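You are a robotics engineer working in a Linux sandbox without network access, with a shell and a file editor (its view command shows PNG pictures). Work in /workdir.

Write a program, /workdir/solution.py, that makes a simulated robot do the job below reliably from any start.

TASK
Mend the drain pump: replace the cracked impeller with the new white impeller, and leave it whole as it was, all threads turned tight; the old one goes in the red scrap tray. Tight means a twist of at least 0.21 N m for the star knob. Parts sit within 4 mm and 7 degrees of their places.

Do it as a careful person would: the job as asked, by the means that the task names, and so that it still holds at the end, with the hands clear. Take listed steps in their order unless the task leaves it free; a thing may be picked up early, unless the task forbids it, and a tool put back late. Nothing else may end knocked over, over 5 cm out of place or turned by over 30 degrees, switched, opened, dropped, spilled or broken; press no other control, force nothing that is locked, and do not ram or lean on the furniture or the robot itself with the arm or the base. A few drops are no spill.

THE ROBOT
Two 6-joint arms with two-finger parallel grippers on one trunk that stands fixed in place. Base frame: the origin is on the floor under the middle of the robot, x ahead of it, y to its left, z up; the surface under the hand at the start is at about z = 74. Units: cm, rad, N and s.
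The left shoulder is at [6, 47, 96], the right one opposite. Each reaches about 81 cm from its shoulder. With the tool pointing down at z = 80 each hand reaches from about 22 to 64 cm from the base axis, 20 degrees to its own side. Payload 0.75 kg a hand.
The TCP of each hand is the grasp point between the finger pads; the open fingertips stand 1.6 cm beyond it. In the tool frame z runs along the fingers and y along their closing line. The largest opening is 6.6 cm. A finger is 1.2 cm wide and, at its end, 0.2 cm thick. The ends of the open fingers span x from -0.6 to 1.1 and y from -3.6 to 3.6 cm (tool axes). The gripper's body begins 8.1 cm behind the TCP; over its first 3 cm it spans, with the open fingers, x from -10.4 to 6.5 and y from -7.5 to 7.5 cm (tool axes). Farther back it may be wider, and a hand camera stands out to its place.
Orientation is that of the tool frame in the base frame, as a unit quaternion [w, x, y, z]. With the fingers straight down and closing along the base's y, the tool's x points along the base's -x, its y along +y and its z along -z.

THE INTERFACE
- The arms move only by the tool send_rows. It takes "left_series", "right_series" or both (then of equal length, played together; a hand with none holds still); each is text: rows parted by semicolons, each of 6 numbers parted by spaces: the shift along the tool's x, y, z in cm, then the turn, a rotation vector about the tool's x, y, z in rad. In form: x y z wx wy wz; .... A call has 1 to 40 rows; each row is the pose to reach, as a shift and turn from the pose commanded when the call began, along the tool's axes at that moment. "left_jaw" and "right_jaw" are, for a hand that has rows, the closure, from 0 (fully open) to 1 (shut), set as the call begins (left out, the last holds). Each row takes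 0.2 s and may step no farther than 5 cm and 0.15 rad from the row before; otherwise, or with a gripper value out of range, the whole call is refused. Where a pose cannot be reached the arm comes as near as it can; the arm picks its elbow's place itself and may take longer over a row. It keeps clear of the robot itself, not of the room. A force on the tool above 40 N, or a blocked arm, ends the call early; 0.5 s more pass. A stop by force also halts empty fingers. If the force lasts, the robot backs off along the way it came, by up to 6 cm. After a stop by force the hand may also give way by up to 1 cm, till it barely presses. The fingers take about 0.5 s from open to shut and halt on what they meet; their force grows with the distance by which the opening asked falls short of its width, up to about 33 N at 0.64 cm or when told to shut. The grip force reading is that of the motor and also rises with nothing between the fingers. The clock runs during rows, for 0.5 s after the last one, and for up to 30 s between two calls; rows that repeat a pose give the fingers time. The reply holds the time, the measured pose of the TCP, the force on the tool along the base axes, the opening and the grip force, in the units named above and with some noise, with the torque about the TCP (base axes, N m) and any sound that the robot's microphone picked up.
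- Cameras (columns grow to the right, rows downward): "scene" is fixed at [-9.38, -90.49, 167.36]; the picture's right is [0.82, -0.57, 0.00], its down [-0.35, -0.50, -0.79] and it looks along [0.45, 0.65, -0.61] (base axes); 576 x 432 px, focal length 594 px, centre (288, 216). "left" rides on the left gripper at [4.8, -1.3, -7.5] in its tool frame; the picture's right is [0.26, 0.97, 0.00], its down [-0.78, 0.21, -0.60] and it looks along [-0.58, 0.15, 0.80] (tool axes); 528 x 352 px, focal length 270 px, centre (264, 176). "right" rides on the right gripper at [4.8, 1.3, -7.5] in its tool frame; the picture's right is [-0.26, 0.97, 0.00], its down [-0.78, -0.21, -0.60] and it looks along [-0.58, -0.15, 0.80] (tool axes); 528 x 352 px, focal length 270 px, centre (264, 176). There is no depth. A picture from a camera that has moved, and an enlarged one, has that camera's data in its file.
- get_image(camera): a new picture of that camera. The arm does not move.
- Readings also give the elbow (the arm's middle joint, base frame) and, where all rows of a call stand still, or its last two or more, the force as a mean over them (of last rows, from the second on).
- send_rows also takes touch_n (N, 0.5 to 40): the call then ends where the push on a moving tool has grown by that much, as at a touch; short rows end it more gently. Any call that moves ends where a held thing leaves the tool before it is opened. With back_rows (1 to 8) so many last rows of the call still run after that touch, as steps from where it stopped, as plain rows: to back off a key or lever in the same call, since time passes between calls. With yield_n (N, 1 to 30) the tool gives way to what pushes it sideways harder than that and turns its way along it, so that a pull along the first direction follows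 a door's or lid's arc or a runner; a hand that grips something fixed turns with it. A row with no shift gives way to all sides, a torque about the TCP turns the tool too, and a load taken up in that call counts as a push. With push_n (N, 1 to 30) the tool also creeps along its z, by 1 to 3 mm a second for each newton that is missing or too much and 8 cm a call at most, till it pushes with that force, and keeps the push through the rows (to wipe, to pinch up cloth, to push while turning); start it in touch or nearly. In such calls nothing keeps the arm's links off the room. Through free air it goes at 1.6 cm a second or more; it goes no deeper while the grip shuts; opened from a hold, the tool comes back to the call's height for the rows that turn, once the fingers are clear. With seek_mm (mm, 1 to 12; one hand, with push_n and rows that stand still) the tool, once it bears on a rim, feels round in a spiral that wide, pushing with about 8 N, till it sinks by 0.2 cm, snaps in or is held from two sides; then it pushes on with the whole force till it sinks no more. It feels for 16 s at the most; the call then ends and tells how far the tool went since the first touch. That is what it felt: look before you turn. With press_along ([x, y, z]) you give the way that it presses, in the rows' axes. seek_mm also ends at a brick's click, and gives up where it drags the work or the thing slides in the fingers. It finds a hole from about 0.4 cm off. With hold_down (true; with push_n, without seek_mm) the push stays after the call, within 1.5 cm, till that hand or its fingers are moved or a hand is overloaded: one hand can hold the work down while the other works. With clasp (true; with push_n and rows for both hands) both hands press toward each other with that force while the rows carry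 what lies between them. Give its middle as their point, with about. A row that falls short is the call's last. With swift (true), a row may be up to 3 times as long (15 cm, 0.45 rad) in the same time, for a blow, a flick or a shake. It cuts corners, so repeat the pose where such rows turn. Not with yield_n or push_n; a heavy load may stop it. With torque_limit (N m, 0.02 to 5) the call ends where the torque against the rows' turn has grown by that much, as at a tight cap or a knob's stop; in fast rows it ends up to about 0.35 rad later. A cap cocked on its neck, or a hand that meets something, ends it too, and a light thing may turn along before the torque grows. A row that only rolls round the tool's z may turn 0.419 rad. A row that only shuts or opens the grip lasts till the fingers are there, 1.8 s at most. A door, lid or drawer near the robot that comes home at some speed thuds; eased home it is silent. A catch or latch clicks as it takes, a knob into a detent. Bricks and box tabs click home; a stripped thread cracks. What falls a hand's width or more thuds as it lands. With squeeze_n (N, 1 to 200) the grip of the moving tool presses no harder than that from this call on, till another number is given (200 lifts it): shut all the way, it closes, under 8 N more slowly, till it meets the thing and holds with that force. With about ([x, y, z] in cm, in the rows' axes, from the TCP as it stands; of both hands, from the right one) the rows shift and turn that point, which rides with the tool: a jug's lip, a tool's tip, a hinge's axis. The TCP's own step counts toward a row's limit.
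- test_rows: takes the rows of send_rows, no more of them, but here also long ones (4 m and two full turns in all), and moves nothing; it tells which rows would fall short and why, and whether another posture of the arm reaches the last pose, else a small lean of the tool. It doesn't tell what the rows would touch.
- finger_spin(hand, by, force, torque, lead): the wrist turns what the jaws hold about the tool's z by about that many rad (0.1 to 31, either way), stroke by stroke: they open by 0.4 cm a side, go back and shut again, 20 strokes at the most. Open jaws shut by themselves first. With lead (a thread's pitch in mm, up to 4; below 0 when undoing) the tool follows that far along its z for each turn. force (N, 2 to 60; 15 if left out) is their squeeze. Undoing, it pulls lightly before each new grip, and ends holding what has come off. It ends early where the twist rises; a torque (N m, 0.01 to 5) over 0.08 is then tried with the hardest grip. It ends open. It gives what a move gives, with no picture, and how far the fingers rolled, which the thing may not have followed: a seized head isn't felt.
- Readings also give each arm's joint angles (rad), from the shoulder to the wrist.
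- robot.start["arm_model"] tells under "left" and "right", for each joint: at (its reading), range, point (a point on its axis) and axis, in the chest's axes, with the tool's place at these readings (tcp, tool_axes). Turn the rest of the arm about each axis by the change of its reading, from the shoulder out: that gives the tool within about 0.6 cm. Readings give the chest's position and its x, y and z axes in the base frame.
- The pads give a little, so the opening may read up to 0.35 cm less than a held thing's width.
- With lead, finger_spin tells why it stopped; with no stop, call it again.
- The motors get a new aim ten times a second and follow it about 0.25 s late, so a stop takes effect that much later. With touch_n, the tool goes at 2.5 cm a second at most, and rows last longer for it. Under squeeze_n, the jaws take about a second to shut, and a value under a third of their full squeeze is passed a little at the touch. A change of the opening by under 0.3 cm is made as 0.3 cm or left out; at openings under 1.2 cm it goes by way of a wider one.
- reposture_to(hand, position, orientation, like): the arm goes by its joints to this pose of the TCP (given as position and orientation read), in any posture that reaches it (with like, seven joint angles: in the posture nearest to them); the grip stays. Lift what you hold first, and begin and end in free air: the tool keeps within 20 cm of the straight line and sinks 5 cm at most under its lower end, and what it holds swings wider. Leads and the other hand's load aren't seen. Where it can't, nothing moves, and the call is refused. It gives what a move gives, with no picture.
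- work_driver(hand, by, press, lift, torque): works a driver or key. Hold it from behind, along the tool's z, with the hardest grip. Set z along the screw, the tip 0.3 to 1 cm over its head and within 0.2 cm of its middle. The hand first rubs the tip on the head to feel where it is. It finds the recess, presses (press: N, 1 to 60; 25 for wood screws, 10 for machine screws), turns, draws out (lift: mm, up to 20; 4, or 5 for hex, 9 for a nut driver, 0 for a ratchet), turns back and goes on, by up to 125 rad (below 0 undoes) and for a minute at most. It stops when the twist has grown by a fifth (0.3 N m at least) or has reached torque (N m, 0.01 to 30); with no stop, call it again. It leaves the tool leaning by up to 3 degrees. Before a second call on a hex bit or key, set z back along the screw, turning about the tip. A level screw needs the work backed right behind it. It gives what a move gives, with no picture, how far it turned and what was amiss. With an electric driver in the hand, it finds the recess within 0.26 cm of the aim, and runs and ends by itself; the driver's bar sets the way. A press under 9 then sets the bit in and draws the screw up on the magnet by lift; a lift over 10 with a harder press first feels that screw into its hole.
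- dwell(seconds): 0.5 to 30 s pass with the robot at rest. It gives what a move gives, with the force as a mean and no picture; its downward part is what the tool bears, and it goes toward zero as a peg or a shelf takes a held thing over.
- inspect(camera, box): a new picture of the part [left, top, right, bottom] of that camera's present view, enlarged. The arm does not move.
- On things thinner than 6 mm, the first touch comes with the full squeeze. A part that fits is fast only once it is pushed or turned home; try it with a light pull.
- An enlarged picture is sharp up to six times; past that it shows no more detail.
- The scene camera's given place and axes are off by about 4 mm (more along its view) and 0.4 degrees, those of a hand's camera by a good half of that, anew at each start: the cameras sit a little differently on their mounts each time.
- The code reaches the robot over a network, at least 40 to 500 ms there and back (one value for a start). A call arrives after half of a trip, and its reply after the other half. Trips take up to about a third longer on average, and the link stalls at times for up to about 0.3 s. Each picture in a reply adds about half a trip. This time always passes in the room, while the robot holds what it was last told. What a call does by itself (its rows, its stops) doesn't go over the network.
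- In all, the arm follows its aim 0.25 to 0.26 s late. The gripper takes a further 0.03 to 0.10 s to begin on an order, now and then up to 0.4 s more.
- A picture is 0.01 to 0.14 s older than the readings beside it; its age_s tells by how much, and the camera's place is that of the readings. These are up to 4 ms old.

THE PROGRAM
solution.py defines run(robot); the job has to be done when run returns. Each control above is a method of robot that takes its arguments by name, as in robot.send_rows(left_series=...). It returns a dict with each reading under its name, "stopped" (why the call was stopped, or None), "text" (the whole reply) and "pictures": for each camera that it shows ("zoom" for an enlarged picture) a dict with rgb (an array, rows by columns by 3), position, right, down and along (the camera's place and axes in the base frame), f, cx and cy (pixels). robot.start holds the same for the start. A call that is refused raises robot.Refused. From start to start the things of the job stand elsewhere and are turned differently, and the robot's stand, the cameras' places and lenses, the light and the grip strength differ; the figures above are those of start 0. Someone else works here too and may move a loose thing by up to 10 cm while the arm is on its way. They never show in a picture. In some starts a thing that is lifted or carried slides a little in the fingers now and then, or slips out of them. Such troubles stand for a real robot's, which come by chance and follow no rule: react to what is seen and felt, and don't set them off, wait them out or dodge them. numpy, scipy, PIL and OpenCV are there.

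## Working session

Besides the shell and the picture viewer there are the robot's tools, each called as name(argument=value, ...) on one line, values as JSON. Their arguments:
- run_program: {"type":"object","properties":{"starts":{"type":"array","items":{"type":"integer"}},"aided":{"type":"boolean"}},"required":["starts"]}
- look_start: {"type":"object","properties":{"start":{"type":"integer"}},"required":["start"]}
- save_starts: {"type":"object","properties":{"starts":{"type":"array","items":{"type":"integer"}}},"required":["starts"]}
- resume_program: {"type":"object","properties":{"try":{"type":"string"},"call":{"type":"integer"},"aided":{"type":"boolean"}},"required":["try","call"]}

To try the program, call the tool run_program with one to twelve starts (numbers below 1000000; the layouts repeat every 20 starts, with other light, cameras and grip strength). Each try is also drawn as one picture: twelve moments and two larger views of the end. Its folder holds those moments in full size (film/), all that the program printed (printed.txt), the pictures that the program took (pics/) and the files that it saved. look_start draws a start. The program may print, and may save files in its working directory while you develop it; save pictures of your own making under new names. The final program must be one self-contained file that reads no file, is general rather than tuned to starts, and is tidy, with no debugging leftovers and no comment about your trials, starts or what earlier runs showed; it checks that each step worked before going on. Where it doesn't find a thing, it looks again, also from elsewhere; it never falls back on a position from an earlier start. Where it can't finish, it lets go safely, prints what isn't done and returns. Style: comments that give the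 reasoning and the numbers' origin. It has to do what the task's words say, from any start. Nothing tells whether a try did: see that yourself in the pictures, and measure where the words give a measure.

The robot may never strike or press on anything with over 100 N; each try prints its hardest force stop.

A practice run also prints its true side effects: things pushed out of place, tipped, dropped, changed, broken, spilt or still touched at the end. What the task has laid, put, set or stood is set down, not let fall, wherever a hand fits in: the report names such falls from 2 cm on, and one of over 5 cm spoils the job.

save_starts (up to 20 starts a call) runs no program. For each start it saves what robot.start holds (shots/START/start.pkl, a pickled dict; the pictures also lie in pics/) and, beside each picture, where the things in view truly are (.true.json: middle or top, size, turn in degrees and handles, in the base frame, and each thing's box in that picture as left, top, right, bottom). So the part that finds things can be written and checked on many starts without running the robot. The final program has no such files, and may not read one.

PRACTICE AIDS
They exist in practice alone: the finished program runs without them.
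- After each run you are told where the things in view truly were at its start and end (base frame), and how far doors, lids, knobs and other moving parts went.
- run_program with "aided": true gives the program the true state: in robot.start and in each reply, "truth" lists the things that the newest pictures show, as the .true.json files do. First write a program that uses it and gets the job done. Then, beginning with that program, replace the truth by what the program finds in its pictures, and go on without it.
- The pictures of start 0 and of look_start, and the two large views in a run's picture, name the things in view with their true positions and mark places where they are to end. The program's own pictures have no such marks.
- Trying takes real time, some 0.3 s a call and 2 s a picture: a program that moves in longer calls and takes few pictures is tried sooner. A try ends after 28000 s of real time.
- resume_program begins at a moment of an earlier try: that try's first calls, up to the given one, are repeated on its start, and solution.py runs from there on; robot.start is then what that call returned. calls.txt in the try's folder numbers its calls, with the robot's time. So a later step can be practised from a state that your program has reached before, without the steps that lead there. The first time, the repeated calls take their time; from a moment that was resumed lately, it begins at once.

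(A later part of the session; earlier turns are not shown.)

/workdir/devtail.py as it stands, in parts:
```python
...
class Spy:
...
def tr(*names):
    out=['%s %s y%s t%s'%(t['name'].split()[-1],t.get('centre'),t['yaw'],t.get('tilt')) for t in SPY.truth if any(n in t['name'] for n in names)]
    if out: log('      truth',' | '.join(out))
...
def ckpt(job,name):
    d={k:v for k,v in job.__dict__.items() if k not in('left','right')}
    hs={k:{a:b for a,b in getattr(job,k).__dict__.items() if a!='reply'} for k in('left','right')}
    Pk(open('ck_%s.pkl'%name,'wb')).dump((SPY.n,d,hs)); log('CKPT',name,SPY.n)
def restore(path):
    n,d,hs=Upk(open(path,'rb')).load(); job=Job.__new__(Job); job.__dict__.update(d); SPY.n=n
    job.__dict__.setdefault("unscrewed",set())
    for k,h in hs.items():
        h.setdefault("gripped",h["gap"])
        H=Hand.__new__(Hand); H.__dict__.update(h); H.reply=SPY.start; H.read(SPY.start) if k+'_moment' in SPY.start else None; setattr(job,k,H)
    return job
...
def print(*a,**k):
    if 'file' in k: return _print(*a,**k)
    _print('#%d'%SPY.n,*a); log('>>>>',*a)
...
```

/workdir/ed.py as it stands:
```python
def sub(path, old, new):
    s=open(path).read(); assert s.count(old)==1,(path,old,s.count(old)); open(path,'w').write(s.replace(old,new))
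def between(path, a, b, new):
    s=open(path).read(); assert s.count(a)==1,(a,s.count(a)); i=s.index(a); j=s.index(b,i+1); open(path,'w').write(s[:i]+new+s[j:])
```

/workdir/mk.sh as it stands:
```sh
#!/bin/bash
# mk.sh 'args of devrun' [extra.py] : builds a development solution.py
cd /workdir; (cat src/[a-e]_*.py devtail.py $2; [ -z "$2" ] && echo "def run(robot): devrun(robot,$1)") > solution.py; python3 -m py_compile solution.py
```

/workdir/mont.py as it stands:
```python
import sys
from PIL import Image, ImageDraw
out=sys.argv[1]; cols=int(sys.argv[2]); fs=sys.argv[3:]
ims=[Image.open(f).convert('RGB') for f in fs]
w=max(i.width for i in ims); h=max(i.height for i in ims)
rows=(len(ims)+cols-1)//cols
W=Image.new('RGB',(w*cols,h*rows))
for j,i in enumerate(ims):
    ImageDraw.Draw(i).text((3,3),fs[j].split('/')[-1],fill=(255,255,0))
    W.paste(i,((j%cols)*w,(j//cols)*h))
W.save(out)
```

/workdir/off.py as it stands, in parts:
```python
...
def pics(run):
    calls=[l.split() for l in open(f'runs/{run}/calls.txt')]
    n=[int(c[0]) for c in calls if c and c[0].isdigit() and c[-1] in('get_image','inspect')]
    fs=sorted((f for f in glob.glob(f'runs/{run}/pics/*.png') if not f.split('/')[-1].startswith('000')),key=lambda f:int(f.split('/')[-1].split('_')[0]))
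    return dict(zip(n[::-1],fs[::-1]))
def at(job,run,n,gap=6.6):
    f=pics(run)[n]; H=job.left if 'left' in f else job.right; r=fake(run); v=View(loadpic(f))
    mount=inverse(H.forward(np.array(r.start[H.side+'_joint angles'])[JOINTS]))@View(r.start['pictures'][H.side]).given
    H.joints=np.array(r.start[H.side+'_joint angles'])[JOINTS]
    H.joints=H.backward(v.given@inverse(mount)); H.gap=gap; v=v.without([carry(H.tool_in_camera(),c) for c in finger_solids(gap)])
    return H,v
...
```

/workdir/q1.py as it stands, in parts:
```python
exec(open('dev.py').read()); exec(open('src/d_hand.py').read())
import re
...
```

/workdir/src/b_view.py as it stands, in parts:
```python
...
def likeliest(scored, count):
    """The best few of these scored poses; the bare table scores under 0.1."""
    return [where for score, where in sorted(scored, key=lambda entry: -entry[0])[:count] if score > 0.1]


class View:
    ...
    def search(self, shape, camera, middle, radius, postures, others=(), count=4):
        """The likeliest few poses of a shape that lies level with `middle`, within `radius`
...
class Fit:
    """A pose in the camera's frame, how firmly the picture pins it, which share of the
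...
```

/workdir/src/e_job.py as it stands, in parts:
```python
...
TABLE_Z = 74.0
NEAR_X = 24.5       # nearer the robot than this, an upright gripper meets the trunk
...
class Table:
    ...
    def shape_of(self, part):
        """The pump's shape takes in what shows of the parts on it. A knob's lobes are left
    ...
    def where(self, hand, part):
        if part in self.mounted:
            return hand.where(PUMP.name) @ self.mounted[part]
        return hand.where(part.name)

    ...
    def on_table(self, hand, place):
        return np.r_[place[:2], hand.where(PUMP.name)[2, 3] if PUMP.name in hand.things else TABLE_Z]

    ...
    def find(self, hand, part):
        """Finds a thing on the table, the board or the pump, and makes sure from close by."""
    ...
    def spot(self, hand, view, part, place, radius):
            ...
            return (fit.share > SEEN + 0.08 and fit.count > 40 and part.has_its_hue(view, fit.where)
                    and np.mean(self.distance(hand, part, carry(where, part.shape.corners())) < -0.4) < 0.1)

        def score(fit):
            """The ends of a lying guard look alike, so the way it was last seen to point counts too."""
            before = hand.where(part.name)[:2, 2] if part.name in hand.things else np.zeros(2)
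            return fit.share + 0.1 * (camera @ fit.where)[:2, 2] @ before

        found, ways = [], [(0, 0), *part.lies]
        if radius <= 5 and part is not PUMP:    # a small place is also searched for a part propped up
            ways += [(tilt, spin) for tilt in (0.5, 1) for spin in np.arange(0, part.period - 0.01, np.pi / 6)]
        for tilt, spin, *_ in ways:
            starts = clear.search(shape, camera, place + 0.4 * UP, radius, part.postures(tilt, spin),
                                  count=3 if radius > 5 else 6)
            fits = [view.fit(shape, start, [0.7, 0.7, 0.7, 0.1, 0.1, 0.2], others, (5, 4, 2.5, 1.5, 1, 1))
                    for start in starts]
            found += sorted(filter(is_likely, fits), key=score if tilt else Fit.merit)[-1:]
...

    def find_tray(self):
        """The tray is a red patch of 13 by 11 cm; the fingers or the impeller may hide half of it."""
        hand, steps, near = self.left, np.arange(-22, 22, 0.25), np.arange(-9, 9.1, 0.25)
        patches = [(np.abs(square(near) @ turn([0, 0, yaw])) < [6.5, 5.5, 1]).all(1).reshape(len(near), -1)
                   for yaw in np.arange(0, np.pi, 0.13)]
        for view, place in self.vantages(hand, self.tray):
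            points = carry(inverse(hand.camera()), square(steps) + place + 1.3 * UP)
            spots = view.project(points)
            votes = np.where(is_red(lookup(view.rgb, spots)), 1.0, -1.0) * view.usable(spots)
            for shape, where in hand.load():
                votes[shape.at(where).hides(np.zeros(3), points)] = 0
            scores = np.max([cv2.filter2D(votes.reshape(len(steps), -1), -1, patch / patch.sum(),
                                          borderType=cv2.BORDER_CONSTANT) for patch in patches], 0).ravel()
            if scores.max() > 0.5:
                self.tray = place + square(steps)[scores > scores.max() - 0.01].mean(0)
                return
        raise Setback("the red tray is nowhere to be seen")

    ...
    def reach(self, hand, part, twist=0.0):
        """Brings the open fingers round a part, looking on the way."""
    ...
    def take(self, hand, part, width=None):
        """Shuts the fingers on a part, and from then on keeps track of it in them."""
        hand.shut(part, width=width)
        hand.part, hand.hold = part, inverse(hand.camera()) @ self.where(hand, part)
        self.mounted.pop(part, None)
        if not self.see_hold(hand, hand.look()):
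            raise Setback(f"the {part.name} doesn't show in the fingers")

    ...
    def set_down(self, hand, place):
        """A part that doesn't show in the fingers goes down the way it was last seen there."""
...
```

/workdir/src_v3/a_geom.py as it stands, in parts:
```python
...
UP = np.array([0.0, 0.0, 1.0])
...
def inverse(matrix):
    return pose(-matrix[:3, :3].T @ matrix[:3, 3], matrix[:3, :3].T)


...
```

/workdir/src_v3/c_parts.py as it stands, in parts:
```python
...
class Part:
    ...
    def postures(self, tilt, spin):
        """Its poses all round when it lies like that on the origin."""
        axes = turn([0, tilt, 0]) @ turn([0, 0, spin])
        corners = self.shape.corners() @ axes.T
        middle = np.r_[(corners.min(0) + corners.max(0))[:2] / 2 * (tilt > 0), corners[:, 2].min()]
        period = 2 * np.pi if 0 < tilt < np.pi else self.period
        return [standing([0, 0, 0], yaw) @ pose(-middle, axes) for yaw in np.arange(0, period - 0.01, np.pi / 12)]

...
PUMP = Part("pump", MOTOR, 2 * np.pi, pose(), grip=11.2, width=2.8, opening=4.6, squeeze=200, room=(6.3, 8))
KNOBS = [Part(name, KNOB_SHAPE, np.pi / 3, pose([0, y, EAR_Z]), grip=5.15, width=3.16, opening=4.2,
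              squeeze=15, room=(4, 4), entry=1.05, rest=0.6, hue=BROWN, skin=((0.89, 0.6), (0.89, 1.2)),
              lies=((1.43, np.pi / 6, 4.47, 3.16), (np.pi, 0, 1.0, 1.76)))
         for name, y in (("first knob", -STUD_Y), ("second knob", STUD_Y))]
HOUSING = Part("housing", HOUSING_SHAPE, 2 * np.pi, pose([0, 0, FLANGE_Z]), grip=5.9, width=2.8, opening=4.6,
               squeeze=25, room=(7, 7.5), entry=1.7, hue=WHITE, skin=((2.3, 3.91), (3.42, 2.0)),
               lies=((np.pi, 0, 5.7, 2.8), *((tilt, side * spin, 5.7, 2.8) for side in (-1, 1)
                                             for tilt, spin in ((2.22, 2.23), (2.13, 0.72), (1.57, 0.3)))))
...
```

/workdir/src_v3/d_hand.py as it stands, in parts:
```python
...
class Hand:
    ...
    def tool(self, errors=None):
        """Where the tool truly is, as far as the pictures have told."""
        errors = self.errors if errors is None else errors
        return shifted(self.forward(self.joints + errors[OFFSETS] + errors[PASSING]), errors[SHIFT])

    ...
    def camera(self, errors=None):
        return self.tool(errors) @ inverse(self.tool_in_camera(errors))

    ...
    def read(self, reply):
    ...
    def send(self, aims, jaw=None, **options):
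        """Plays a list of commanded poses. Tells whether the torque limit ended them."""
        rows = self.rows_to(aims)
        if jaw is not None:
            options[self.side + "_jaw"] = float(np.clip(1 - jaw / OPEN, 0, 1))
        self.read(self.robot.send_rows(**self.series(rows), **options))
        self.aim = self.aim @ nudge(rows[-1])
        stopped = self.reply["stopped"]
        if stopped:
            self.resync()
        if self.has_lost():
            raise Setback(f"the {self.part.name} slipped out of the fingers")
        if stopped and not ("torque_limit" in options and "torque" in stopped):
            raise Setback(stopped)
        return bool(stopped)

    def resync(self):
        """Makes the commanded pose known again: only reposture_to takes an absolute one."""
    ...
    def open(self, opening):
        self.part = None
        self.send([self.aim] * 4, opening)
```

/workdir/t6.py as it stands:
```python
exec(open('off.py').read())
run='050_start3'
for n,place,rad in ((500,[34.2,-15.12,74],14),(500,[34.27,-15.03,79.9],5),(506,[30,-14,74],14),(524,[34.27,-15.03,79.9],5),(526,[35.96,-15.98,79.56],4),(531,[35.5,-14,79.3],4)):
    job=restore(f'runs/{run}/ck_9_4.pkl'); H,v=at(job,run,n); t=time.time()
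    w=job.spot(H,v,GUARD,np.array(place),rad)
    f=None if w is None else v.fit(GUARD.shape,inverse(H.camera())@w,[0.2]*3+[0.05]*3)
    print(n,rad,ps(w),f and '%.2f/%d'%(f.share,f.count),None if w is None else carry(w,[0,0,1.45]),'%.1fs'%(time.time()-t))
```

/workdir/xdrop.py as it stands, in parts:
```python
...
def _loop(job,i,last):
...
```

```bash
cd /workdir && grep -v "settled\|test_rows" runs/051_start3/log.txt | cut -c1-200 | sed -n 7,62p
```

```text
      truth housing [27.7, -40.5, 77.3] y-138.0 t0
   #500 spot lint guard [ 34.2  -15.12  74.  ] [(0.71, 78), (0.81, 56), (0.7, 72), (0.79, 55), (0.69, 70), (0.69, 70)] None
   #500 spot lint guard [ 34.27 -15.03  79.9 ] [(0.43, 295), (0.41, 308), (0.42, 292), (0.85, 72), (0.42, 290), (0.42, 291)] [ 34.56 -14.91  81.84] y121.6 t61.4
   #502 spot lint guard [ 35.65 -13.98  79.2 ] [(0.86, 110), (0.86, 110), (0.87, 108), (0.86, 104), (0.85, 108), (0.85, 106)] [ 34.74 -14.81  81.32] y74.4 t63.6
   #502 r obs lint guard True 0.92/80 [ 34.74 -14.81  81.31] y73.1 t63.7
      truth guard [35.5, -14.0, 82.2] y160.0 t61
   #509 r obs lint guard True 0.69/410 [ 34.74 -14.78  81.41] y86.0 t63.2
   #513 r obs lint guard True 0.80/515 [ 34.59 -14.79  81.46] y90.0 t62.7
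   #516 r shut t 1174.4 [ 36.2  -13.38  82.77] gap 4.99 F [-0.8  0.  -0.2] M [-0.02, -0.03, 0.01] q6 -0.164
   #517 hold lint guard True 0.87/559 [-1.13 -0.04 -2.32] y31.0 t33.6
   #523 hold lint guard True 0.91/575 [-0.24 -0.03 -3.2 ] y32.1 t15.6
   #525 hold lint guard True 0.90/577 [-0.25 -0.03 -3.19] y32.2 t15.6
   #526 r push [-0. -0. -2.] goal [ 33.66 -30.71  77.04] t 1194.0 [ 33.58 -30.85  77.04] gap 4.95 F [-0.1 -0.7  2. ] M [0.04, -0.09, 0.01] q6 1.660
   #532 spot lint guard [ 34.13 -31.13  74.  ] [(0.88, 223), (0.88, 222), (0.76, 219), (0.71, 220), (0.7, 220), (0.71, 218)] [ 33.95 -31.14  73.99] y10.2 t1.1
   #534 spot lint guard [ 33.95 -31.27  73.54] [(0.9, 305), (0.67, 304), (0.66, 305), (0.64, 308), (0.63, 308), (0.53, 294)] [ 34.   -31.05  73.97] y10.5 t0.4
   #534 r obs lint guard True 0.90/305 [ 34.   -31.05  73.97] y10.4 t0.3
      truth guard [34.0, -31.2, 75.4] y100.0 t0
   #537 r obs lint guard True 0.94/465 [ 34.01 -31.1   73.97] y9.9 t0.2
   #541 r obs lint guard True 0.93/607 [ 34.04 -31.08  73.98] y9.9 t0.3
   #544 r shut t 1230.7 [ 34.02 -31.01  76.59] gap 5.03 F [-0.3  0.1 -0.7] M [0.02, -0.05, -0.04] q6 0.367
   #545 hold lint guard True 0.94/676 [ 0.01 -0.03 -2.59] y-0.2 t0.5
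   #548 hold lint guard True 0.92/677 [ 0.   -0.03 -2.58] y-0.2 t0.5
   #548 r obs pump True 0.74/464 [ 34.27 -14.98  74.  ] y-0.6 t0.0
      over seat [-0.39 -0.85  5.64] y-0.7 t1.1
   #551 hold lint guard True 0.94/675 [-0.   -0.03 -2.58] y-0.1 t0.4
   #551 r obs pump True 0.69/497 [ 34.27 -14.97  74.  ] y-0.6 t0.0
      over seat [-0.    0.02  2.46] y0.2 t0.3
   #556 hold lint guard True 0.94/675 [-0.   -0.03 -2.58] y-0.2 t0.5
   #556 r obs pump True 0.65/516 [ 34.27 -14.96  74.  ] y-0.5 t0.0
      over seat [-0.08  0.01  0.96] y0.1 t0.1
   #561 hold lint guard True 0.95/675 [-0.   -0.03 -2.58] y-0.2 t0.5
   #561 r obs pump True 0.65/512 [ 34.27 -14.96  74.  ] y-0.5 t0.0
      over seat [-0.06 -0.05  0.86] y0.1 t0.1
   #562 r push [-0. -0. -3.] goal [ 34.26 -14.94  81.88] t 1261.5 [ 34.27 -14.98  81.86] gap 5.03 F [-1.  -0.6  4.3] M [0.07, 0.09, 0.0] q6 0.878
   #563 hold lint guard True 0.93/674 [-0.02 -0.05 -2.53] y-0.1 t1.2
   #563 r obs pump True 0.65/532 [ 34.27 -14.96  74.  ] y-0.5 t0.0
      over seat [-0.01 -0.03  0.05] y-0.1 t0.7
   #567 r obs pump True 0.88/1043 [ 34.27 -14.95  74.  ] y-0.5 t0.0
      mounted lint guard True 0.94/547 [0.02 0.02 0.04] y-0.2 t0.5
   #570 spot housing [ 28.7  -41.44  74.  ] [(0.82, 292), (0.82, 292), (0.77, 295), (0.76, 295), (0.61, 300), (0.59, 299)] [ 27.88 -41.83  73.66] y-48.1 t0.6
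   #572 spot housing [ 27.32 -41.19  73.22] [(0.85, 404), (0.79, 403), (0.62, 399), (0.62, 389), (0.59, 407), (0.57, 393)] [ 27.74 -41.84  73.72] y-48.2 t0.4
   #572 r obs housing True 0.84/404 [ 27.74 -41.84  73.72] y-48.3 t0.4
      truth housing [27.7, -40.5, 77.3] y-138.0 t0
   #575 r obs housing True 0.79/508 [ 27.88 -41.73  73.91] y-48.1 t0.2
   #579 r obs housing True 0.80/590 [ 27.97 -41.7   74.  ] y-48.1 t0.2
   #581 r shut t 1299.2 [ 28.01 -41.65  79.91] gap 2.69 F [ 0.1 -0.2 -0.7] M [0.02, 0.0, -0.01] q6 1.096
   #582 hold housing True 0.83/576 [ 0.05 -0.04 -5.77] y-0.0 t0.4
   !!#583 send_rows {} stopped in row 11 (right hand): the held thing left the tool; the commanded pose is now the measured one
>>>> Setback in fitting the housing : the housing slipped out of the fingers
     at fit_housing:1606 > put_on:1592 > lower_onto_pump:1535 > travel:1134 > move:827 > send:789
CKPT 9_5 584
      truth motor [34.6, -14.3, 77.5] y-90.0 t0 | housing [32.1, -44.5, 77.3] y-124.0 t0 | knob [38.4, -51.1, 76.5] y24.0 t0 | impeller [54.8, 15.8, 75.4] y-33.0 t0 | scrap None y-90.0 tNone | board [
=== STEP 9 fitting the housing attempt 5 cpu 39
   #590 r obs pump True 0.89/792 [ 34.25 -14.91  74.  ] y-0.5 t0.0
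--- recovered ['white impeller', 'lint guard']
   #591 r obs pump True 0.88/794 [ 34.25 -14.91  74.  ] y-0.5 t0.0
```

```bash
cd /workdir && grep "CKPT 9 " runs/048_start5/log.txt; cat xdrop.py > x1.py; cat >> x1.py <<'E'
def run(robot):
    global NEAR_X
    robot=Spy(robot); job=restore('/workdir/runs/048_start5/ck_9.pkl'); H=job.right
    for part,place in ((HOUSING,(21.5,-42)),(KNOBS[0],(21,-54))):
        job.find(H,part); NEAR_X=60; job.reach(H,part); job.take(H,part); NEAR_X=24.5
        job.set_down(H,job.on_table(H,np.array(place)))
    ckpt(job,'9_0'); tr('')
    _loop(job,9,10)
E
./mk.sh x x1.py
```

```text
CKPT 9 416
```

resume_program(try="048_start5", call=416, aided=true)

```text
start 5: the program crashed; ended at 1135 s after 19 calls; force stops 0; side effects: none; picture: runs/052_start5/film.png
truly, at the start (base frame, cm): pump motor middle [49.0, -19.0, 77.5], turned -90.0 degrees; pump housing middle [47.6, -19.0, 82.6], turned -90.0 degrees; white impeller middle [39.6, -45.7, 75.0], turned -74.0 degrees; star knob middle [49.0, -13.3, 82.5], turned -90.0 degrees; star knob middle [49.0, -24.7, 82.5], turned -90.0 degrees; scrap top [53.0, 6.0, 74.4], turned -90.0 degrees; red scrap tray middle [53.0, 6.0, 75.2], turned -90.0 degrees; spares board middle [56.0, -48.0, 75.1], turned -82.0 degrees
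truly, at the end (base frame, cm): pump motor middle [35.6, -15.2, 77.5], turned -90.0 degrees; lint guard middle [35.5, -15.3, 80.7], turned -90.0 degrees; pump housing middle [33.7, -43.8, 76.4], turned -94.0 degrees; star knob middle [28.4, -54.9, 76.5], turned 26.0 degrees; star knob middle [39.5, -52.6, 76.5], turned 23.0 degrees; cracked impeller middle [53.5, 5.4, 75.4], turned -40.0 degrees; scrap top [53.0, 5.9, 74.4], turned -90.0 degrees; spares board middle [56.0, -48.0, 75.1], turned -82.0 degrees
Traceback (most recent call last):
  File "solution.py", line 1892, in run
    job.set_down(H,job.on_table(H,np.array(place)))
    ~~~~~~~~~~~~^^^^^^^^^^^^^^^^^^^^^^^^^^^^^^^^^^^
  File "solution.py", line 1257, in set_down
    self.travel(hand, hand.bringing(shifted(goal, 1.5 * UP)))
    ~~~~~~~~~~~^^^^^^^^^^^^^^^^^^^^^^^^^^^^^^^^^^^^^^^^^^^^^^
  File "solution.py", line 1137, in travel
    hand.move(goal, jaw, speed=3)
    ~~~~~~~~~^^^^^^^^^^^^^^^^^^^^
  File "solution.py", line 1773, in g
    try: r=f(s,*a,**k)
           ~^^^^^^^^^^
  File "solution.py", line 827, in move
    self.send(aims[index:index + 40], jaw)
    ~~~~~~~~~^^^^^^^^^^^^^^^^^^^^^^^^^^^^^
  File "solution.py", line 789, in send
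    raise Setback(f"the {self.part.name} slipped out of the fingers")
<run_path>.Setback: the housing slipped out of the fingers
```

```bash
cd /workdir; cut -c1-220 runs/052_start5/log.txt; cat runs/048_start5/printed.txt; tail -22 runs/052_start5/calls.txt
```

```text
   #419 spot housing [ 28.94 -40.68  73.99] [(0.85, 313), (0.85, 315), (0.84, 316), (0.85, 313), (0.77, 301), (0.77, 302)] [ 28.95 -40.78  74.31] y1.1 t0.5
   #421 spot housing [ 28.1  -40.8   73.88] [(0.86, 424), (0.78, 409), (0.68, 373), (0.67, 372), (0.66, 382), (0.62, 418)] [ 28.98 -40.71  74.21] y1.3 t0.4
   #421 r obs housing True 0.86/424 [ 28.98 -40.71  74.21] y1.3 t0.4
      truth housing [26.9, -40.8, 77.3] y-89.0 t0
      truth housing [26.9, -40.8, 77.3] y-89.0 t0
   #424 r obs housing True 0.79/351 [ 28.92 -40.74  74.14] y1.3 t0.3
   #425 settled [-0.1   0.38  0.51] mm
   #426 r obs housing True 0.80/428 [ 28.91 -40.74  74.12] y1.3 t0.3
   #429 settled [1.02 0.13 0.5 ] mm
   #430 r shut t 1124.9 [ 28.99 -40.66  80.07] gap 2.72 F [-1.   0.1  0. ] M [-0.04, 0.03, -0.02] q6 0.033
   #431 hold housing True 0.92/424 [ 2.34 -0.03 -5.49] y0.1 t24.2
   !!#434 send_rows {} stopped in row 6 (right hand): the held thing left the tool; the commanded pose is now the measured one
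#585 The first knob is tight at 0.44 N m.
#697 The second knob is tight at 0.49 N m.
#719 done up to 13 cpu 50
414 1087.0 s send_rows
415 1090.2 s send_rows
416 1090.6 s get_image
417 1093.5 s send_rows
418 1098.6 s send_rows
419 1098.9 s get_image
420 1104.2 s send_rows
421 1104.5 s get_image
422 1108.3 s send_rows
423 1110.6 s send_rows
424 1110.9 s get_image
425 1114.4 s send_rows
426 1114.8 s get_image
427 1118.1 s send_rows
428 1120.2 s send_rows
429 1122.3 s send_rows
430 1124.9 s send_rows
431 1125.3 s get_image
432 1129.5 s send_rows
433 1132.0 s send_rows
434 1133.9 s send_rows
435 1135.0 s reposture_to
```

```bash
cd /workdir && sed -i 's/((HOUSING,(21.5,-42)),(KNOBS\[0\],(21,-54)))/((KNOBS[0],(20.8,-54)),(HOUSING,(23.3,-41)))/' x1.py && ./mk.sh x x1.py && python3 mont.py m0.png 2 $(ls runs/052_start5/film/* | tail -4)
```

```text
(no output)
```

resume_program(try="048_start5", call=416, aided=true)

```text
start 5: the program crashed; ended at 1192 s after 43 calls; force stops 0; side effects: dp house is still touched; picture: runs/053_start5/film.png
truly, at the start (base frame, cm): pump motor middle [49.0, -19.0, 77.5], turned -90.0 degrees; pump housing middle [47.6, -19.0, 82.6], turned -90.0 degrees; white impeller middle [39.6, -45.7, 75.0], turned -74.0 degrees; star knob middle [49.0, -13.3, 82.5], turned -90.0 degrees; star knob middle [49.0, -24.7, 82.5], turned -90.0 degrees; scrap top [53.0, 6.0, 74.4], turned -90.0 degrees; red scrap tray middle [53.0, 6.0, 75.2], turned -90.0 degrees; spares board middle [56.0, -48.0, 75.1], turned -82.0 degrees
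truly, at the end (base frame, cm): pump motor middle [35.6, -15.2, 77.5], turned -90.0 degrees; pump housing middle [20.7, -40.6, 78.8], turned -90.0 degrees; star knob middle [28.4, -54.9, 76.5], turned 26.0 degrees; star knob middle [19.9, -54.1, 76.5], turned 24.0 degrees; spares board middle [56.0, -48.0, 75.1], turned -82.0 degrees
Traceback (most recent call last):
  File "solution.py", line 1892, in run
    job.set_down(H,job.on_table(H,np.array(place)))
    ~~~~~~~~~~~~^^^^^^^^^^^^^^^^^^^^^^^^^^^^^^^^^^^
  File "solution.py", line 1257, in set_down
    self.travel(hand, hand.bringing(shifted(goal, 1.5 * UP)))
    ~~~~~~~~~~~^^^^^^^^^^^^^^^^^^^^^^^^^^^^^^^^^^^^^^^^^^^^^^
  File "solution.py", line 1137, in travel
    hand.move(goal, jaw, speed=3)
    ~~~~~~~~~^^^^^^^^^^^^^^^^^^^^
  File "solution.py", line 1773, in g
    try: r=f(s,*a,**k)
           ~^^^^^^^^^^
  File "solution.py", line 827, in move
    self.send(aims[index:index + 40], jaw)
    ~~~~~~~~~^^^^^^^^^^^^^^^^^^^^^^^^^^^^^
  File "solution.py", line 789, in send
    raise Setback(f"the {self.part.name} slipped out of the fingers")
<run_path>.Setback: the housing slipped out of the fingers
```

```bash
cd /workdir && sed -i 's/((KNOBS\[0\],(20.8,-54)),(HOUSING,(23.3,-41)))/((KNOBS[0],(21.3,-52)),)/' x1.py && ./mk.sh x x1.py
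```

```text
(no output)
```

resume_program(try="048_start5", call=416, aided=true)

```text
start 5: the program ran to its end; ended at 1453 s after 169 calls; force stops 0; side effects: none; picture: runs/054_start5/film.png
truly, at the start (base frame, cm): pump motor middle [49.0, -19.0, 77.5], turned -90.0 degrees; pump housing middle [47.6, -19.0, 82.6], turned -90.0 degrees; white impeller middle [39.6, -45.7, 75.0], turned -74.0 degrees; star knob middle [49.0, -13.3, 82.5], turned -90.0 degrees; star knob middle [49.0, -24.7, 82.5], turned -90.0 degrees; scrap top [53.0, 6.0, 74.4], turned -90.0 degrees; red scrap tray middle [53.0, 6.0, 75.2], turned -90.0 degrees; spares board middle [56.0, -48.0, 75.1], turned -82.0 degrees
truly, at the end (base frame, cm): pump motor middle [35.6, -15.2, 77.5], turned -90.0 degrees; pump housing middle [34.2, -15.1, 82.6], turned -90.0 degrees; star knob middle [28.4, -54.9, 76.5], turned 26.0 degrees; star knob middle [20.6, -51.8, 76.5], turned 23.0 degrees; cracked impeller middle [53.5, 5.4, 75.4], turned -40.0 degrees; scrap top [53.0, 5.9, 74.4], turned -90.0 degrees; spares board middle [56.0, -48.0, 75.1], turned -82.0 degrees
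#483 Setback in screwing on the first knob : the first knob isn't where it was
#497 Setback in screwing on the first knob : row 1 steps farther than a row can; nothing moved
#511 Setback in screwing on the first knob : row 1 steps farther than a row can; nothing moved
#524 Setback in screwing on the first knob : the first knob isn't where it was
#538 Setback in screwing on the first knob : row 1 steps farther than a row can; nothing moved
#552 Setback in screwing on the first knob : row 1 steps farther than a row can; nothing moved
#565 Setback in screwing on the first knob : row 1 steps farther than a row can; nothing moved
#579 Setback in screwing on the first knob : row 1 steps farther than a row can; nothing moved
#579 GIVING UP
```

```bash
cd /workdir; awk '/STEP 10/{f=1} f' runs/054_start5/log.txt | cut -c1-260 | head -36
```

```text
=== STEP 10 screwing on the first knob attempt 0 cpu 6
   #477 spot first knob [ 21.43 -51.96  74.  ] [(0.7, 63), (0.69, 60), (0.68, 58), (0.68, 58), (0.66, 60), (0.66, 58)] None
   #479 spot first knob [ 30. -50.  74.] [(0.83, 59), (0.39, 56), (0.24, 87), (0.24, 89), (0.21, 89), (0.25, 62)] [ 21.48 -51.78  73.97] y32.0 t1.5
   #481 spot first knob [ 21.39 -51.81  73.55] [(0.71, 84), (0.63, 82), (0.61, 77), (0.54, 87), (0.69, 54), (0.62, 65)] [ 23.4  -53.14  74.24] y150.2 t28.9
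   #481 r obs first knob True 0.65/53 [ 23.38 -53.19  74.21] y150.6 t28.6
      truth knob [28.4, -54.9, 76.5] y26.0 t0 | knob [20.6, -51.8, 76.5] y23.0 t0
      truth knob [28.4, -54.9, 76.5] y26.0 t0 | knob [20.6, -51.8, 76.5] y23.0 t0
   !!#482 send_rows {'right_jaw': 0.36363636363636354} right hand out of reach, approached as far as the arm can: row 6 (row 6: the arm would meet the robot's body; short by 0.8 cm and 0.105 rad)
   #483 r obs first knob False 0.50/57 [ 23.38 -53.19  74.21] y150.6 t28.6
   FAIL see the first knob isn't where it was share 0.50 57
>>>> Setback in screwing on the first knob : the first knob isn't where it was
     at _loop:1864 > screw_on:1614 > fetch:1217 > reach:1162 > see:954
CKPT 10_1 483
      truth motor [35.6, -15.2, 77.5] y-90.0 t0 | guard [35.5, -15.3, 80.7] y-90.0 t0 | housing [34.2, -15.1, 82.6] y-90.0 t0 | knob [28.4, -54.9, 76.5] y26.0 t0 | knob [20.6, -51.8, 76.5] y23.0 t0 | board [56.0, -48.0, 75.1] y-82.0 t0
=== STEP 10 screwing on the first knob attempt 1 cpu 10
   #490 r obs pump True 0.84/699 [ 36.1  -15.05  74.  ] y0.2 t0.0
--- recovered ['white impeller', 'lint guard', 'housing']
      truth motor [35.6, -15.2, 77.5] y-90.0 t0 | guard [35.5, -15.3, 80.7] y-90.0 t0 | housing [34.2, -15.1, 82.6] y-90.0 t0 | knob [28.4, -54.9, 76.5] y26.0 t0 | knob [20.6, -51.8, 76.5] y23.0 t0 | impeller [53.5, 5.4, 75.4] y-40.0 t0 | scrap None y-90.0 tNo
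   #492 spot first knob [ 23.38 -53.19  74.  ] [(0.82, 63), (0.83, 60), (0.71, 61), (0.38, 77), (0.34, 73), (0.28, 64)] [ 21.22 -51.82  74.25] y30.9 t0.9
   #494 spot first knob [ 21.28 -51.83  73.84] [(0.66, 86), (0.67, 81), (0.67, 64), (0.65, 61), (0.71, 50), (0.52, 87)] [ 23.01 -52.89  74.86] y152.7 t28.7
   #494 r obs first knob True 0.72/53 [ 22.99 -52.9   75.03] y154.5 t29.2
      truth knob [28.4, -54.9, 76.5] y26.0 t0 | knob [20.6, -51.8, 76.5] y23.0 t0
      truth knob [28.4, -54.9, 76.5] y26.0 t0 | knob [20.6, -51.8, 76.5] y23.0 t0
   !!#495 send_rows {'right_jaw': 0.36363636363636354} right hand out of reach, approached as far as the arm can: row 6 (row 6: the arm would meet the robot's body; short by 0.7 cm and 0.087 rad)
   #496 r obs first knob True 0.52/56 [ 22.89 -52.89  74.9 ] y154.5 t29.5
>>>> Setback in screwing on the first knob : row 1 steps farther than a row can; nothing moved
     at _loop:1864 > screw_on:1614 > fetch:1217 > reach:1163 > settle:851 > move:827 > send:783 > call:68 > _answer:54
CKPT 10_2 497
      truth motor [35.6, -15.2, 77.5] y-90.0 t0 | guard [35.5, -15.3, 80.7] y-90.0 t0 | housing [34.2, -15.1, 82.6] y-90.0 t0 | knob [28.4, -54.9, 76.5] y26.0 t0 | knob [20.6, -51.8, 76.5] y23.0 t0 | board [56.0, -48.0, 75.1] y-82.0 t0
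=== STEP 10 screwing on the first knob attempt 2 cpu 12
   #504 r obs pump True 0.84/713 [ 36.1  -15.06  74.  ] y0.2 t0.0
--- recovered ['white impeller', 'lint guard', 'housing']
      truth motor [35.6, -15.2, 77.5] y-90.0 t0 | guard [35.5, -15.3, 80.7] y-90.0 t0 | housing [34.2, -15.1, 82.6] y-90.0 t0 | knob [28.4, -54.9, 76.5] y26.0 t0 | knob [20.6, -51.8, 76.5] y23.0 t0 | impeller [53.5, 5.4, 75.4] y-40.0 t0 | scrap None y-90.0 tNo
   #506 spot first knob [ 22.89 -52.89  74.  ] [(0.75, 64), (0.75, 60), (0.76, 56), (0.51, 69), (0.49, 73), (0.37, 74)] [ 21.33 -51.82  74.34] y30.7 t0.6
   #508 spot first knob [ 21.37 -51.81  73.93] [(0.68, 83), (0.66, 81), (0.69, 56), (0.54, 89), (0.64, 62), (0.56, 75)] [ 23.07 -52.86  74.96] y153.4 t29.6
   #508 r obs first knob True 0.72/57 [ 23.02 -52.87  75.09] y153.4 t29.9
```

```bash
cd /workdir/runs/054_start5 && python3 ../../mont.py ../../m0.png 2 d0477_spotfirstknob.jpg d0479_spotfirstknob.jpg d0481_spotfirstknob.jpg d0483_fail.jpg
```

```text
(no output)
```

View /workdir/m0.png

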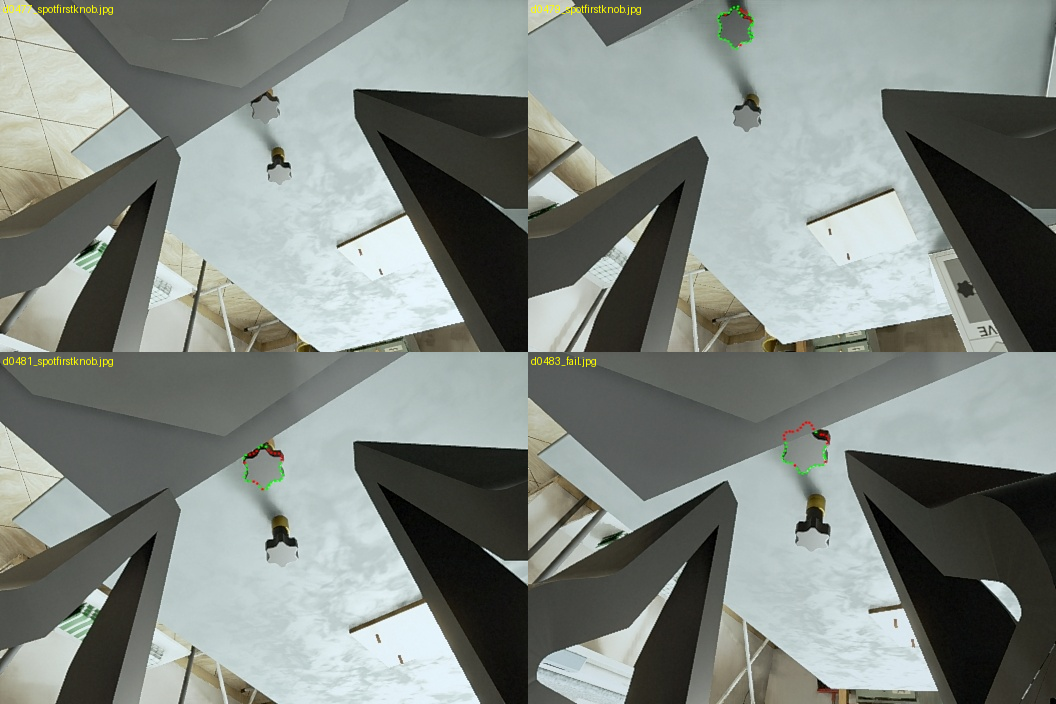

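```bash
cd /workdir && python3 - <<'E'
exec(open('ed.py').read())
between('src/e_job.py','        found, ways = [], [(0, 0), *part.lies]','    def find_tray(self):','''        # On the pump a part may also be propped up. With so many more poses to choose from,
        # such a match has to be clearly the better one.
        ways = [(0, 0, 0)] + [(tilt, spin, 0) for tilt, spin, *_ in part.lies]
        if place[2] > TABLE_Z + 4:
            ways += [(tilt, spin, 0.1) for tilt in (0.5, 1) for spin in np.arange(0, part.period - 0.01, np.pi / 6)]
        found = []
        for tilt, spin, handicap in ways:
            starts = clear.search(shape, camera, place + 0.4 * UP, radius, part.postures(tilt, spin),
                                  count=3 if radius > 5 else 6)
            fits = [view.fit(shape, start, [0.7, 0.7, 0.7, 0.1, 0.1, 0.2], others, (5, 4, 2.5, 1.5, 1, 1))
                    for start in starts]
            for fit in sorted(filter(is_likely, fits), key=score if tilt else Fit.merit)[-1:]:
                if tilt == 0 and fit.share > 0.77:
                    return camera @ fit.where
                found.append((score(fit) - handicap, camera @ fit.where))
        return likeliest(found, 1)[0] if found else None

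''')
sub('src/d_hand.py','''        if stopped:
            self.resync()
''','''        if stopped or "out of reach" in self.reply["text"]:
            self.resync()
''')
E
grep -n "out of reach" -r runs/048_*/log.txt runs/04[0-7]_*/log.txt | cut -c1-220 | head; grep "CKPT" runs/054_start5/log.txt | head -3; export OMP_NUM_THREADS=1 OPENBLAS_NUM_THREADS=1; python3 t6.py; ./mk.sh "'054_start5',10,10"
```

```text
runs/048_start3/log.txt:340:   !!#442 send_rows {} right hand out of reach, approached as far as the arm can: row 5 (row 5: the arm would meet the robot's body; short by 0.9 cm and 0.0 rad)
runs/048_start3/log.txt:341:   !!#443 send_rows {} right hand out of reach, approached as far as the arm can: row 3 (row 3: the arm would meet the robot's body; short by 0.4 cm and 0.0 rad)
CKPT 9_0 440
CKPT 10 475
CKPT 10_1 483
500 14 None None None 10.4s
500 5 [ 34.53 -14.82  81.85] y100.5 t60.3 0.90/58 [ 35.48 -13.99  82.57] 12.9s
506 14 None None None 10.3s
524 5 [ 34.72 -14.9   81.61] y159.2 t61.4 0.71/113 [ 35.65 -14.03  82.3 ] 13.2s
526 4 [ 34.62 -14.74  81.48] y156.8 t62.1 0.91/79 [ 35.59 -13.9   82.16] 5.0s
531 4 [ 34.78 -14.8   81.46] y101.1 t60.6 0.72/245 [ 35.72 -13.96  82.17] 7.7s
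```

resume_program(try="054_start5", call=475, aided=true)

```text
start 5: the program ran to its end; ended at 2651 s after 386 calls; force stops 0; side effects: none; picture: runs/055_start5/film.png
truly, at the start (base frame, cm): pump motor middle [49.0, -19.0, 77.5], turned -90.0 degrees; pump housing middle [47.6, -19.0, 82.6], turned -90.0 degrees; white impeller middle [39.6, -45.7, 75.0], turned -74.0 degrees; star knob middle [49.0, -13.3, 82.5], turned -90.0 degrees; star knob middle [49.0, -24.7, 82.5], turned -90.0 degrees; scrap top [53.0, 6.0, 74.4], turned -90.0 degrees; red scrap tray middle [53.0, 6.0, 75.2], turned -90.0 degrees; spares board middle [56.0, -48.0, 75.1], turned -82.0 degrees
truly, at the end (base frame, cm): pump motor middle [35.6, -15.2, 77.5], turned -90.0 degrees; pump housing middle [34.3, -14.8, 83.5], turned -88.0 degrees; star knob middle [28.4, -54.9, 76.5], turned 26.0 degrees; star knob middle [20.6, -51.8, 76.5], turned 23.0 degrees; cracked impeller middle [53.5, 5.4, 75.4], turned -40.0 degrees; scrap top [53.0, 5.9, 74.4], turned -90.0 degrees; spares board middle [56.0, -48.0, 75.1], turned -82.0 degrees
#517 Setback in screwing on the first knob : the first knob is nowhere to be seen
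#565 Setback in screwing on the first knob : the pump is nowhere to be seen
#614 Setback in screwing on the first knob : the pump is nowhere to be seen
#662 Setback in screwing on the first knob : the pump is nowhere to be seen
#710 Setback in screwing on the first knob : the pump is nowhere to be seen
#758 Setback in screwing on the first knob : the pump is nowhere to be seen
#806 Setback in screwing on the first knob : the pump is nowhere to be seen
#856 Setback in screwing on the first knob : the pump is nowhere to be seen
#856 GIVING UP
```

```bash
cd /workdir; cut -c1-250 runs/055_start5/log.txt | head -44
```

```text
=== STEP 10 screwing on the first knob attempt 0 cpu 0
   #477 spot first knob [ 21.43 -51.96  74.  ] [(0.71, 58), (0.68, 57), (0.66, 59), (0.66, 58), (0.65, 60), (0.56, 56)] None
   #479 spot first knob [ 30. -50.  74.] [(0.89, 59), (0.48, 57), (0.49, 53), (0.26, 89), (0.21, 89), (0.2, 91)] [ 21.52 -51.76  73.91] y31.8 t1.8
   #481 spot first knob [ 21.41 -51.81  73.48] [(0.69, 91), (0.68, 86), (0.69, 78), (0.34, 95), (0.33, 101), (0.35, 75)] None
   #483 spot first knob [ 30. -32.  74.] [(0.39, 66), (0.36, 57), (0.33, 60), (0.31, 64), (0.33, 51), (0.36, 38)] None
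   #485 spot first knob [ 50. -50.  74.] [(0.44, 74), (0.44, 74), (0.4, 71), (0.39, 73), (0.38, 62), (0.34, 76)] None
   #487 spot first knob [ 50. -32.  74.] [(0.45, 85), (0.41, 77), (0.42, 71), (0.43, 61), (0.38, 77), (0.34, 78)] None
   #489 spot first knob [ 30. -14.  74.] [(0.8, 30), (0.49, 77), (0.5, 67), (0.5, 56), (0.43, 73), (0.45, 67)] None
   #489 spot first knob [ 36.09 -15.05  79.9 ] [(0.6, 79), (0.58, 81), (0.58, 78), (0.59, 73), (0.54, 85), (0.57, 76)] None
   #491 spot first knob [ 50. -14.  74.] [(0.79, 22), (0.43, 52), (0.39, 58), (0.36, 66), (0.38, 58), (0.36, 65)] None
   #493 spot first knob [30.  4. 74.] [(0.37, 89), (0.48, 49), (0.48, 43), (0.39, 64), (0.34, 81), (0.44, 47)] None
   #495 spot first knob [50.  4. 74.] [(0.57, 72), (0.54, 75), (0.47, 74), (0.46, 73), (0.45, 75), (0.46, 68)] None
   #497 spot first knob [ 21.43 -51.96  74.  ] [(0.84, 65), (0.85, 63), (0.82, 66), (0.83, 63), (0.81, 65), (0.8, 63)] [ 21.48 -51.83  74.14] y31.0 t2.8
   #499 spot first knob [ 21.33 -51.93  73.7 ] [(0.73, 86), (0.71, 80), (0.7, 82), (0.37, 98), (0.33, 101), (0.33, 97)] None
   #501 spot first knob [ 30. -50.  74.] [(0.83, 60), (0.44, 57), (0.41, 60), (0.25, 59), (0.24, 56), (0.2, 56)] [ 21.36 -51.95  74.25] y30.7 t0.4
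   #503 spot first knob [ 21.33 -51.96  73.84] [(0.69, 84), (0.63, 87), (0.59, 77), (0.4, 98), (0.4, 91), (0.42, 75)] None
   #505 spot first knob [ 30. -32.  74.] [(0.49, 46), (0.46, 53), (0.41, 59), (0.44, 48), (0.43, 44), (0.36, 63)] None
   #507 spot first knob [ 50. -50.  74.] [(0.43, 59), (0.37, 78), (0.36, 79), (0.39, 67), (0.35, 79), (0.36, 58)] None
   #509 spot first knob [ 50. -32.  74.] [(0.4, 62), (0.35, 78), (0.41, 54), (0.36, 62), (0.4, 40), (0.33, 57)] None
   #511 spot first knob [ 30. -14.  74.] [(0.41, 88), (0.53, 42), (0.47, 41), (0.68, 20), (0.5, 37), (0.41, 50)] None
   #511 spot first knob [ 36.09 -15.05  79.9 ] [(0.47, 105), (0.5, 88), (0.69, 45), (0.45, 100), (0.47, 86), (0.42, 103)] None
   #513 spot first knob [ 50. -14.  74.] [(0.4, 84), (0.37, 95), (0.49, 52), (0.48, 51), (0.4, 70), (0.44, 59)] None
   #515 spot first knob [30.  4. 74.] [(0.22, 52), (0.21, 52), (0.2, 55), (0.18, 63), (0.18, 58)] None
   #517 spot first knob [50.  4. 74.] [(0.48, 65), (0.4, 92), (0.37, 99), (0.37, 95), (0.45, 61), (0.34, 100)] None
>>>> Setback in screwing on the first knob : the first knob is nowhere to be seen
     at screw_on:1618 > fetch:1217 > find:1032
CKPT 10_1 517
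      truth motor [35.6, -15.2, 77.5] y-90.0 t0 | guard [35.5, -15.3, 80.7] y-90.0 t0 | housing [34.3, -14.8, 83.5] y-88.0 t8 | knob [28.4, -54.9, 76.5] y26.0 t0 | knob [20.6, -51.8, 76.5] y23.0 t0 | impeller [53.5, 5.4, 75.4] y-40.0 t0 | scrap None 
=== STEP 10 screwing on the first knob attempt 1 cpu 36
   #523 r obs pump False 0.49/698 [ 36.09 -15.05  74.  ] y0.2 t0.0
   FAIL see the pump isn't where it was share 0.46 702
   #525 spot pump [ 36.1  -15.05  74.  ] [(0.57, 565), (0.56, 577), (0.54, 589), (0.52, 598), (0.53, 576), (0.53, 579)] None
   #527 spot pump [ 30. -14.  74.] [(0.58, 516), (0.48, 516), (0.49, 503), (0.46, 485), (0.45, 489), (0.43, 480)] None
   #529 spot pump [ 50. -14.  74.] [(0.87, 95), (0.31, 402), (0.55, 118), (0.3, 381), (0.28, 405), (0.29, 384)] [ 36.1  -14.88  74.34] y0.2 t2.9
   #531 spot pump [ 36.12 -14.63  73.51] [(0.42, 774), (0.41, 767), (0.31, 733), (0.29, 733), (0.29, 712), (0.28, 766)] None
   #533 spot pump [ 30. -32.  74.] [(0.25, 426), (0.31, 242), (0.26, 274), (0.2, 391), (0.2, 375), (0.2, 340)] None
   #535 spot pump [30.  4. 74.] [(0.18, 600), (0.18, 590), (0.22, 362), (0.21, 333), (0.22, 259), (0.2, 323)] None
   #537 spot pump [ 50. -32.  74.] [(0.28, 396), (0.28, 391), (0.27, 404), (0.28, 359), (0.26, 399), (0.26, 418)] None
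   #539 spot pump [50.  4. 74.] [(0.32, 480), (0.32, 462), (0.3, 518), (0.29, 414), (0.28, 458), (0.31, 356)] None
   #541 spot pump [ 30. -50.  74.] [(0.18, 399), (0.18, 398), (0.17, 407), (0.13, 592), (0.16, 420), (0.15, 398)] None
   #543 spot pump [ 50. -50.  74.] [(0.16, 571), (0.14, 587), (0.15, 507), (0.13, 556), (0.13, 583), (0.12, 580)] None
   #545 spot pump [ 36.1  -15.05  74.  ] [(0.6, 547), (0.6, 553), (0.59, 548), (0.59, 554), (0.53, 523), (0.52, 523)] [ 36.1  -15.14  74.31] y0.3 t2.1
   #547 spot pump [ 36.12 -14.96  73.59] [(0.43, 775), (0.42, 763), (0.35, 701), (0.31, 725), (0.29, 757), (0.28, 779)] None
   #549 spot pump [ 30. -14.  74.] [(0.5, 548), (0.4, 587), (0.39, 564), (0.39, 565), (0.34, 635), (0.29, 538)] None
```

```bash
cd /workdir && cat > t6.py <<'E'
exec(open('off.py').read())
run='055_start5'; job=restore('runs/054_start5/ck_10.pkl')
for n in range(477,524,2):
    if n not in pics(run): continue
    H,v=at(job,run,n); w=inverse(H.camera())@H.where('pump')
    f=v.fit(job.shape_of(PUMP),w,[0.5,0.5,0.3,0.02,0.02,0.05],widths=(6,4,2.5,1.5,1,1))
    g=v.fit(HOUSING.shape,f.where@HOUSING.seat,[0.03]*3+[0.003]*3,widths=(1,1))
    print(n,H.tool()[:3,3],H.joints,'%.2f/%d'%(f.share,f.count),'housing %.2f/%d'%(g.share,g.count))
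E
export OMP_NUM_THREADS=1 OPENBLAS_NUM_THREADS=1; python3 t6.py; sed -n 476,520p runs/055_start5/calls.txt | grep -v get_image | tr '\n' ';'
```

```text
477 [ 15.83 -48.39  98.14] [-0.14 -0.91  2.51  0.01  1.58  0.1 ] 0.00/0 housing 0.00/0
479 [ 23.8  -47.58  98.25] [-0.04 -0.59  2.36  0.01  1.4   0.01] 1.00/14 housing 0.00/0
481 [ 18.21 -49.92  89.87] [-0.24 -0.69  2.71  0.01  1.15 -0.02] 0.00/0 housing 0.00/0
483 [ 23.39 -33.96  97.98] [ 0.64 -0.43  2.26  0.01  1.35  0.01] 0.48/270 housing 0.28/165
485 [ 43.82 -47.71  98.13] [-0.03  0.1   1.71  0.01  1.37 -0.04] 0.00/0 housing 0.00/0
487 [ 43.2  -32.63  98.24] [ 0.36  0.16  1.62  0.01  1.4  -0.04] 0.79/138 housing 0.38/37
489 [ 24.79 -18.49  98.26] [ 0.98 -0.02  1.85  0.01  1.34 -0.04] 0.57/514 housing 0.39/307
491 [ 43.91 -16.6   98.07] [ 0.67  0.47  1.17  0.    1.54 -0.05] 0.99/58 housing 0.00/0
493 [25.49 -1.41 98.15] [ 1.16  0.51  1.1   0.01  1.57 -0.05] 0.60/318 housing 0.38/186
495 [44.75  0.38 98.2 ] [ 0.88  0.73  0.76  0.01  1.34 -0.06] 0.00/0 housing 0.00/0
497 [ 16.37 -56.2   97.7 ] [-0.73 -0.73  2.45  0.01  1.46 -1.8 ] 0.56/274 housing 0.36/145
499 [ 18.29 -49.98  90.17] [-0.25 -0.7   2.7   0.01  1.16 -0.01] 0.00/0 housing 0.00/0
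501 [ 26.13 -55.6   98.37] [-0.41 -0.44  2.25  0.01  1.35 -1.66] 0.57/283 housing 0.36/155
503 [ 18.2  -49.91  90.19] [-0.24 -0.7   2.7   0.01  1.17 -0.01] 0.00/0 housing 0.00/0
505 [ 30.15 -38.88  98.19] [ 0.32 -0.3   2.15  0.01  1.33 -1.62] 0.56/331 housing 0.29/190
507 [ 46.45 -55.4   98.28] [-0.21  0.2   1.57  0.01  1.4  -1.52] 0.00/0 housing 0.00/0
509 [ 48.48 -38.4   98.19] [ 0.19  0.28  1.46  0.01  1.44 -1.52] 0.55/240 housing 0.25/127
511 [ 32.94 -20.31  98.31] [ 0.77  0.1   1.71  0.01  1.37 -1.55] 0.54/578 housing 0.37/354
513 [ 50.78 -20.65  98.47] [ 0.53  0.61  0.92  0.    1.65 -1.5 ] 0.71/273 housing 0.41/74
515 [34.   -1.75 97.96] [ 1.01  0.68  0.82  0.    1.68 -1.5 ] 0.00/0 housing 0.00/0
517 [52.29 -2.66 98.  ] [ 0.76  0.75  0.77  0.01  1.17 -1.48] 0.00/0 housing 0.00/0
523 [ 33.34 -16.79  93.2 ] [ 0.83  0.24  1.69  0.    1.25 -0.06] 0.48/698 housing 0.34/457
476 1229.4 s send_rows;478 1234.6 s send_rows;480 1238.6 s send_rows;482 1243.4 s send_rows;484 1249.9 s send_rows;486 1255.7 s send_rows;488 1262.3 s send_rows;490 1271.0 s send_rows;492 1277.3 s send_rows;494 1283.3 s send_rows;496 1294.2 s send_rows;498 1300.3 s send_rows;500 1306.7 s send_rows;502 1313.0 s send_rows;504 1321.1 s send_rows;506 1327.6 s send_rows;508 1333.7 s send_rows;510 1340.2 s send_rows;512 1350.0 s send_rows;514 1357.2 s send_rows;516 1363.0 s send_rows;518 1366.8 s reposture_to;519 1368.5 s send_rows;520 1369.6 s reposture_to;
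```

```bash
cd /workdir && cat > x2.py <<'E'
def run(robot):
    r=robot.get_image(camera='scene')
    print([ (t['name'],t.get('centre'),t.get('tilt')) for t in r['truth'] if 'housing' in t['name']],file=__import__('sys').stdout)
E
./mk.sh x x2.py
```

```text
(no output)
```

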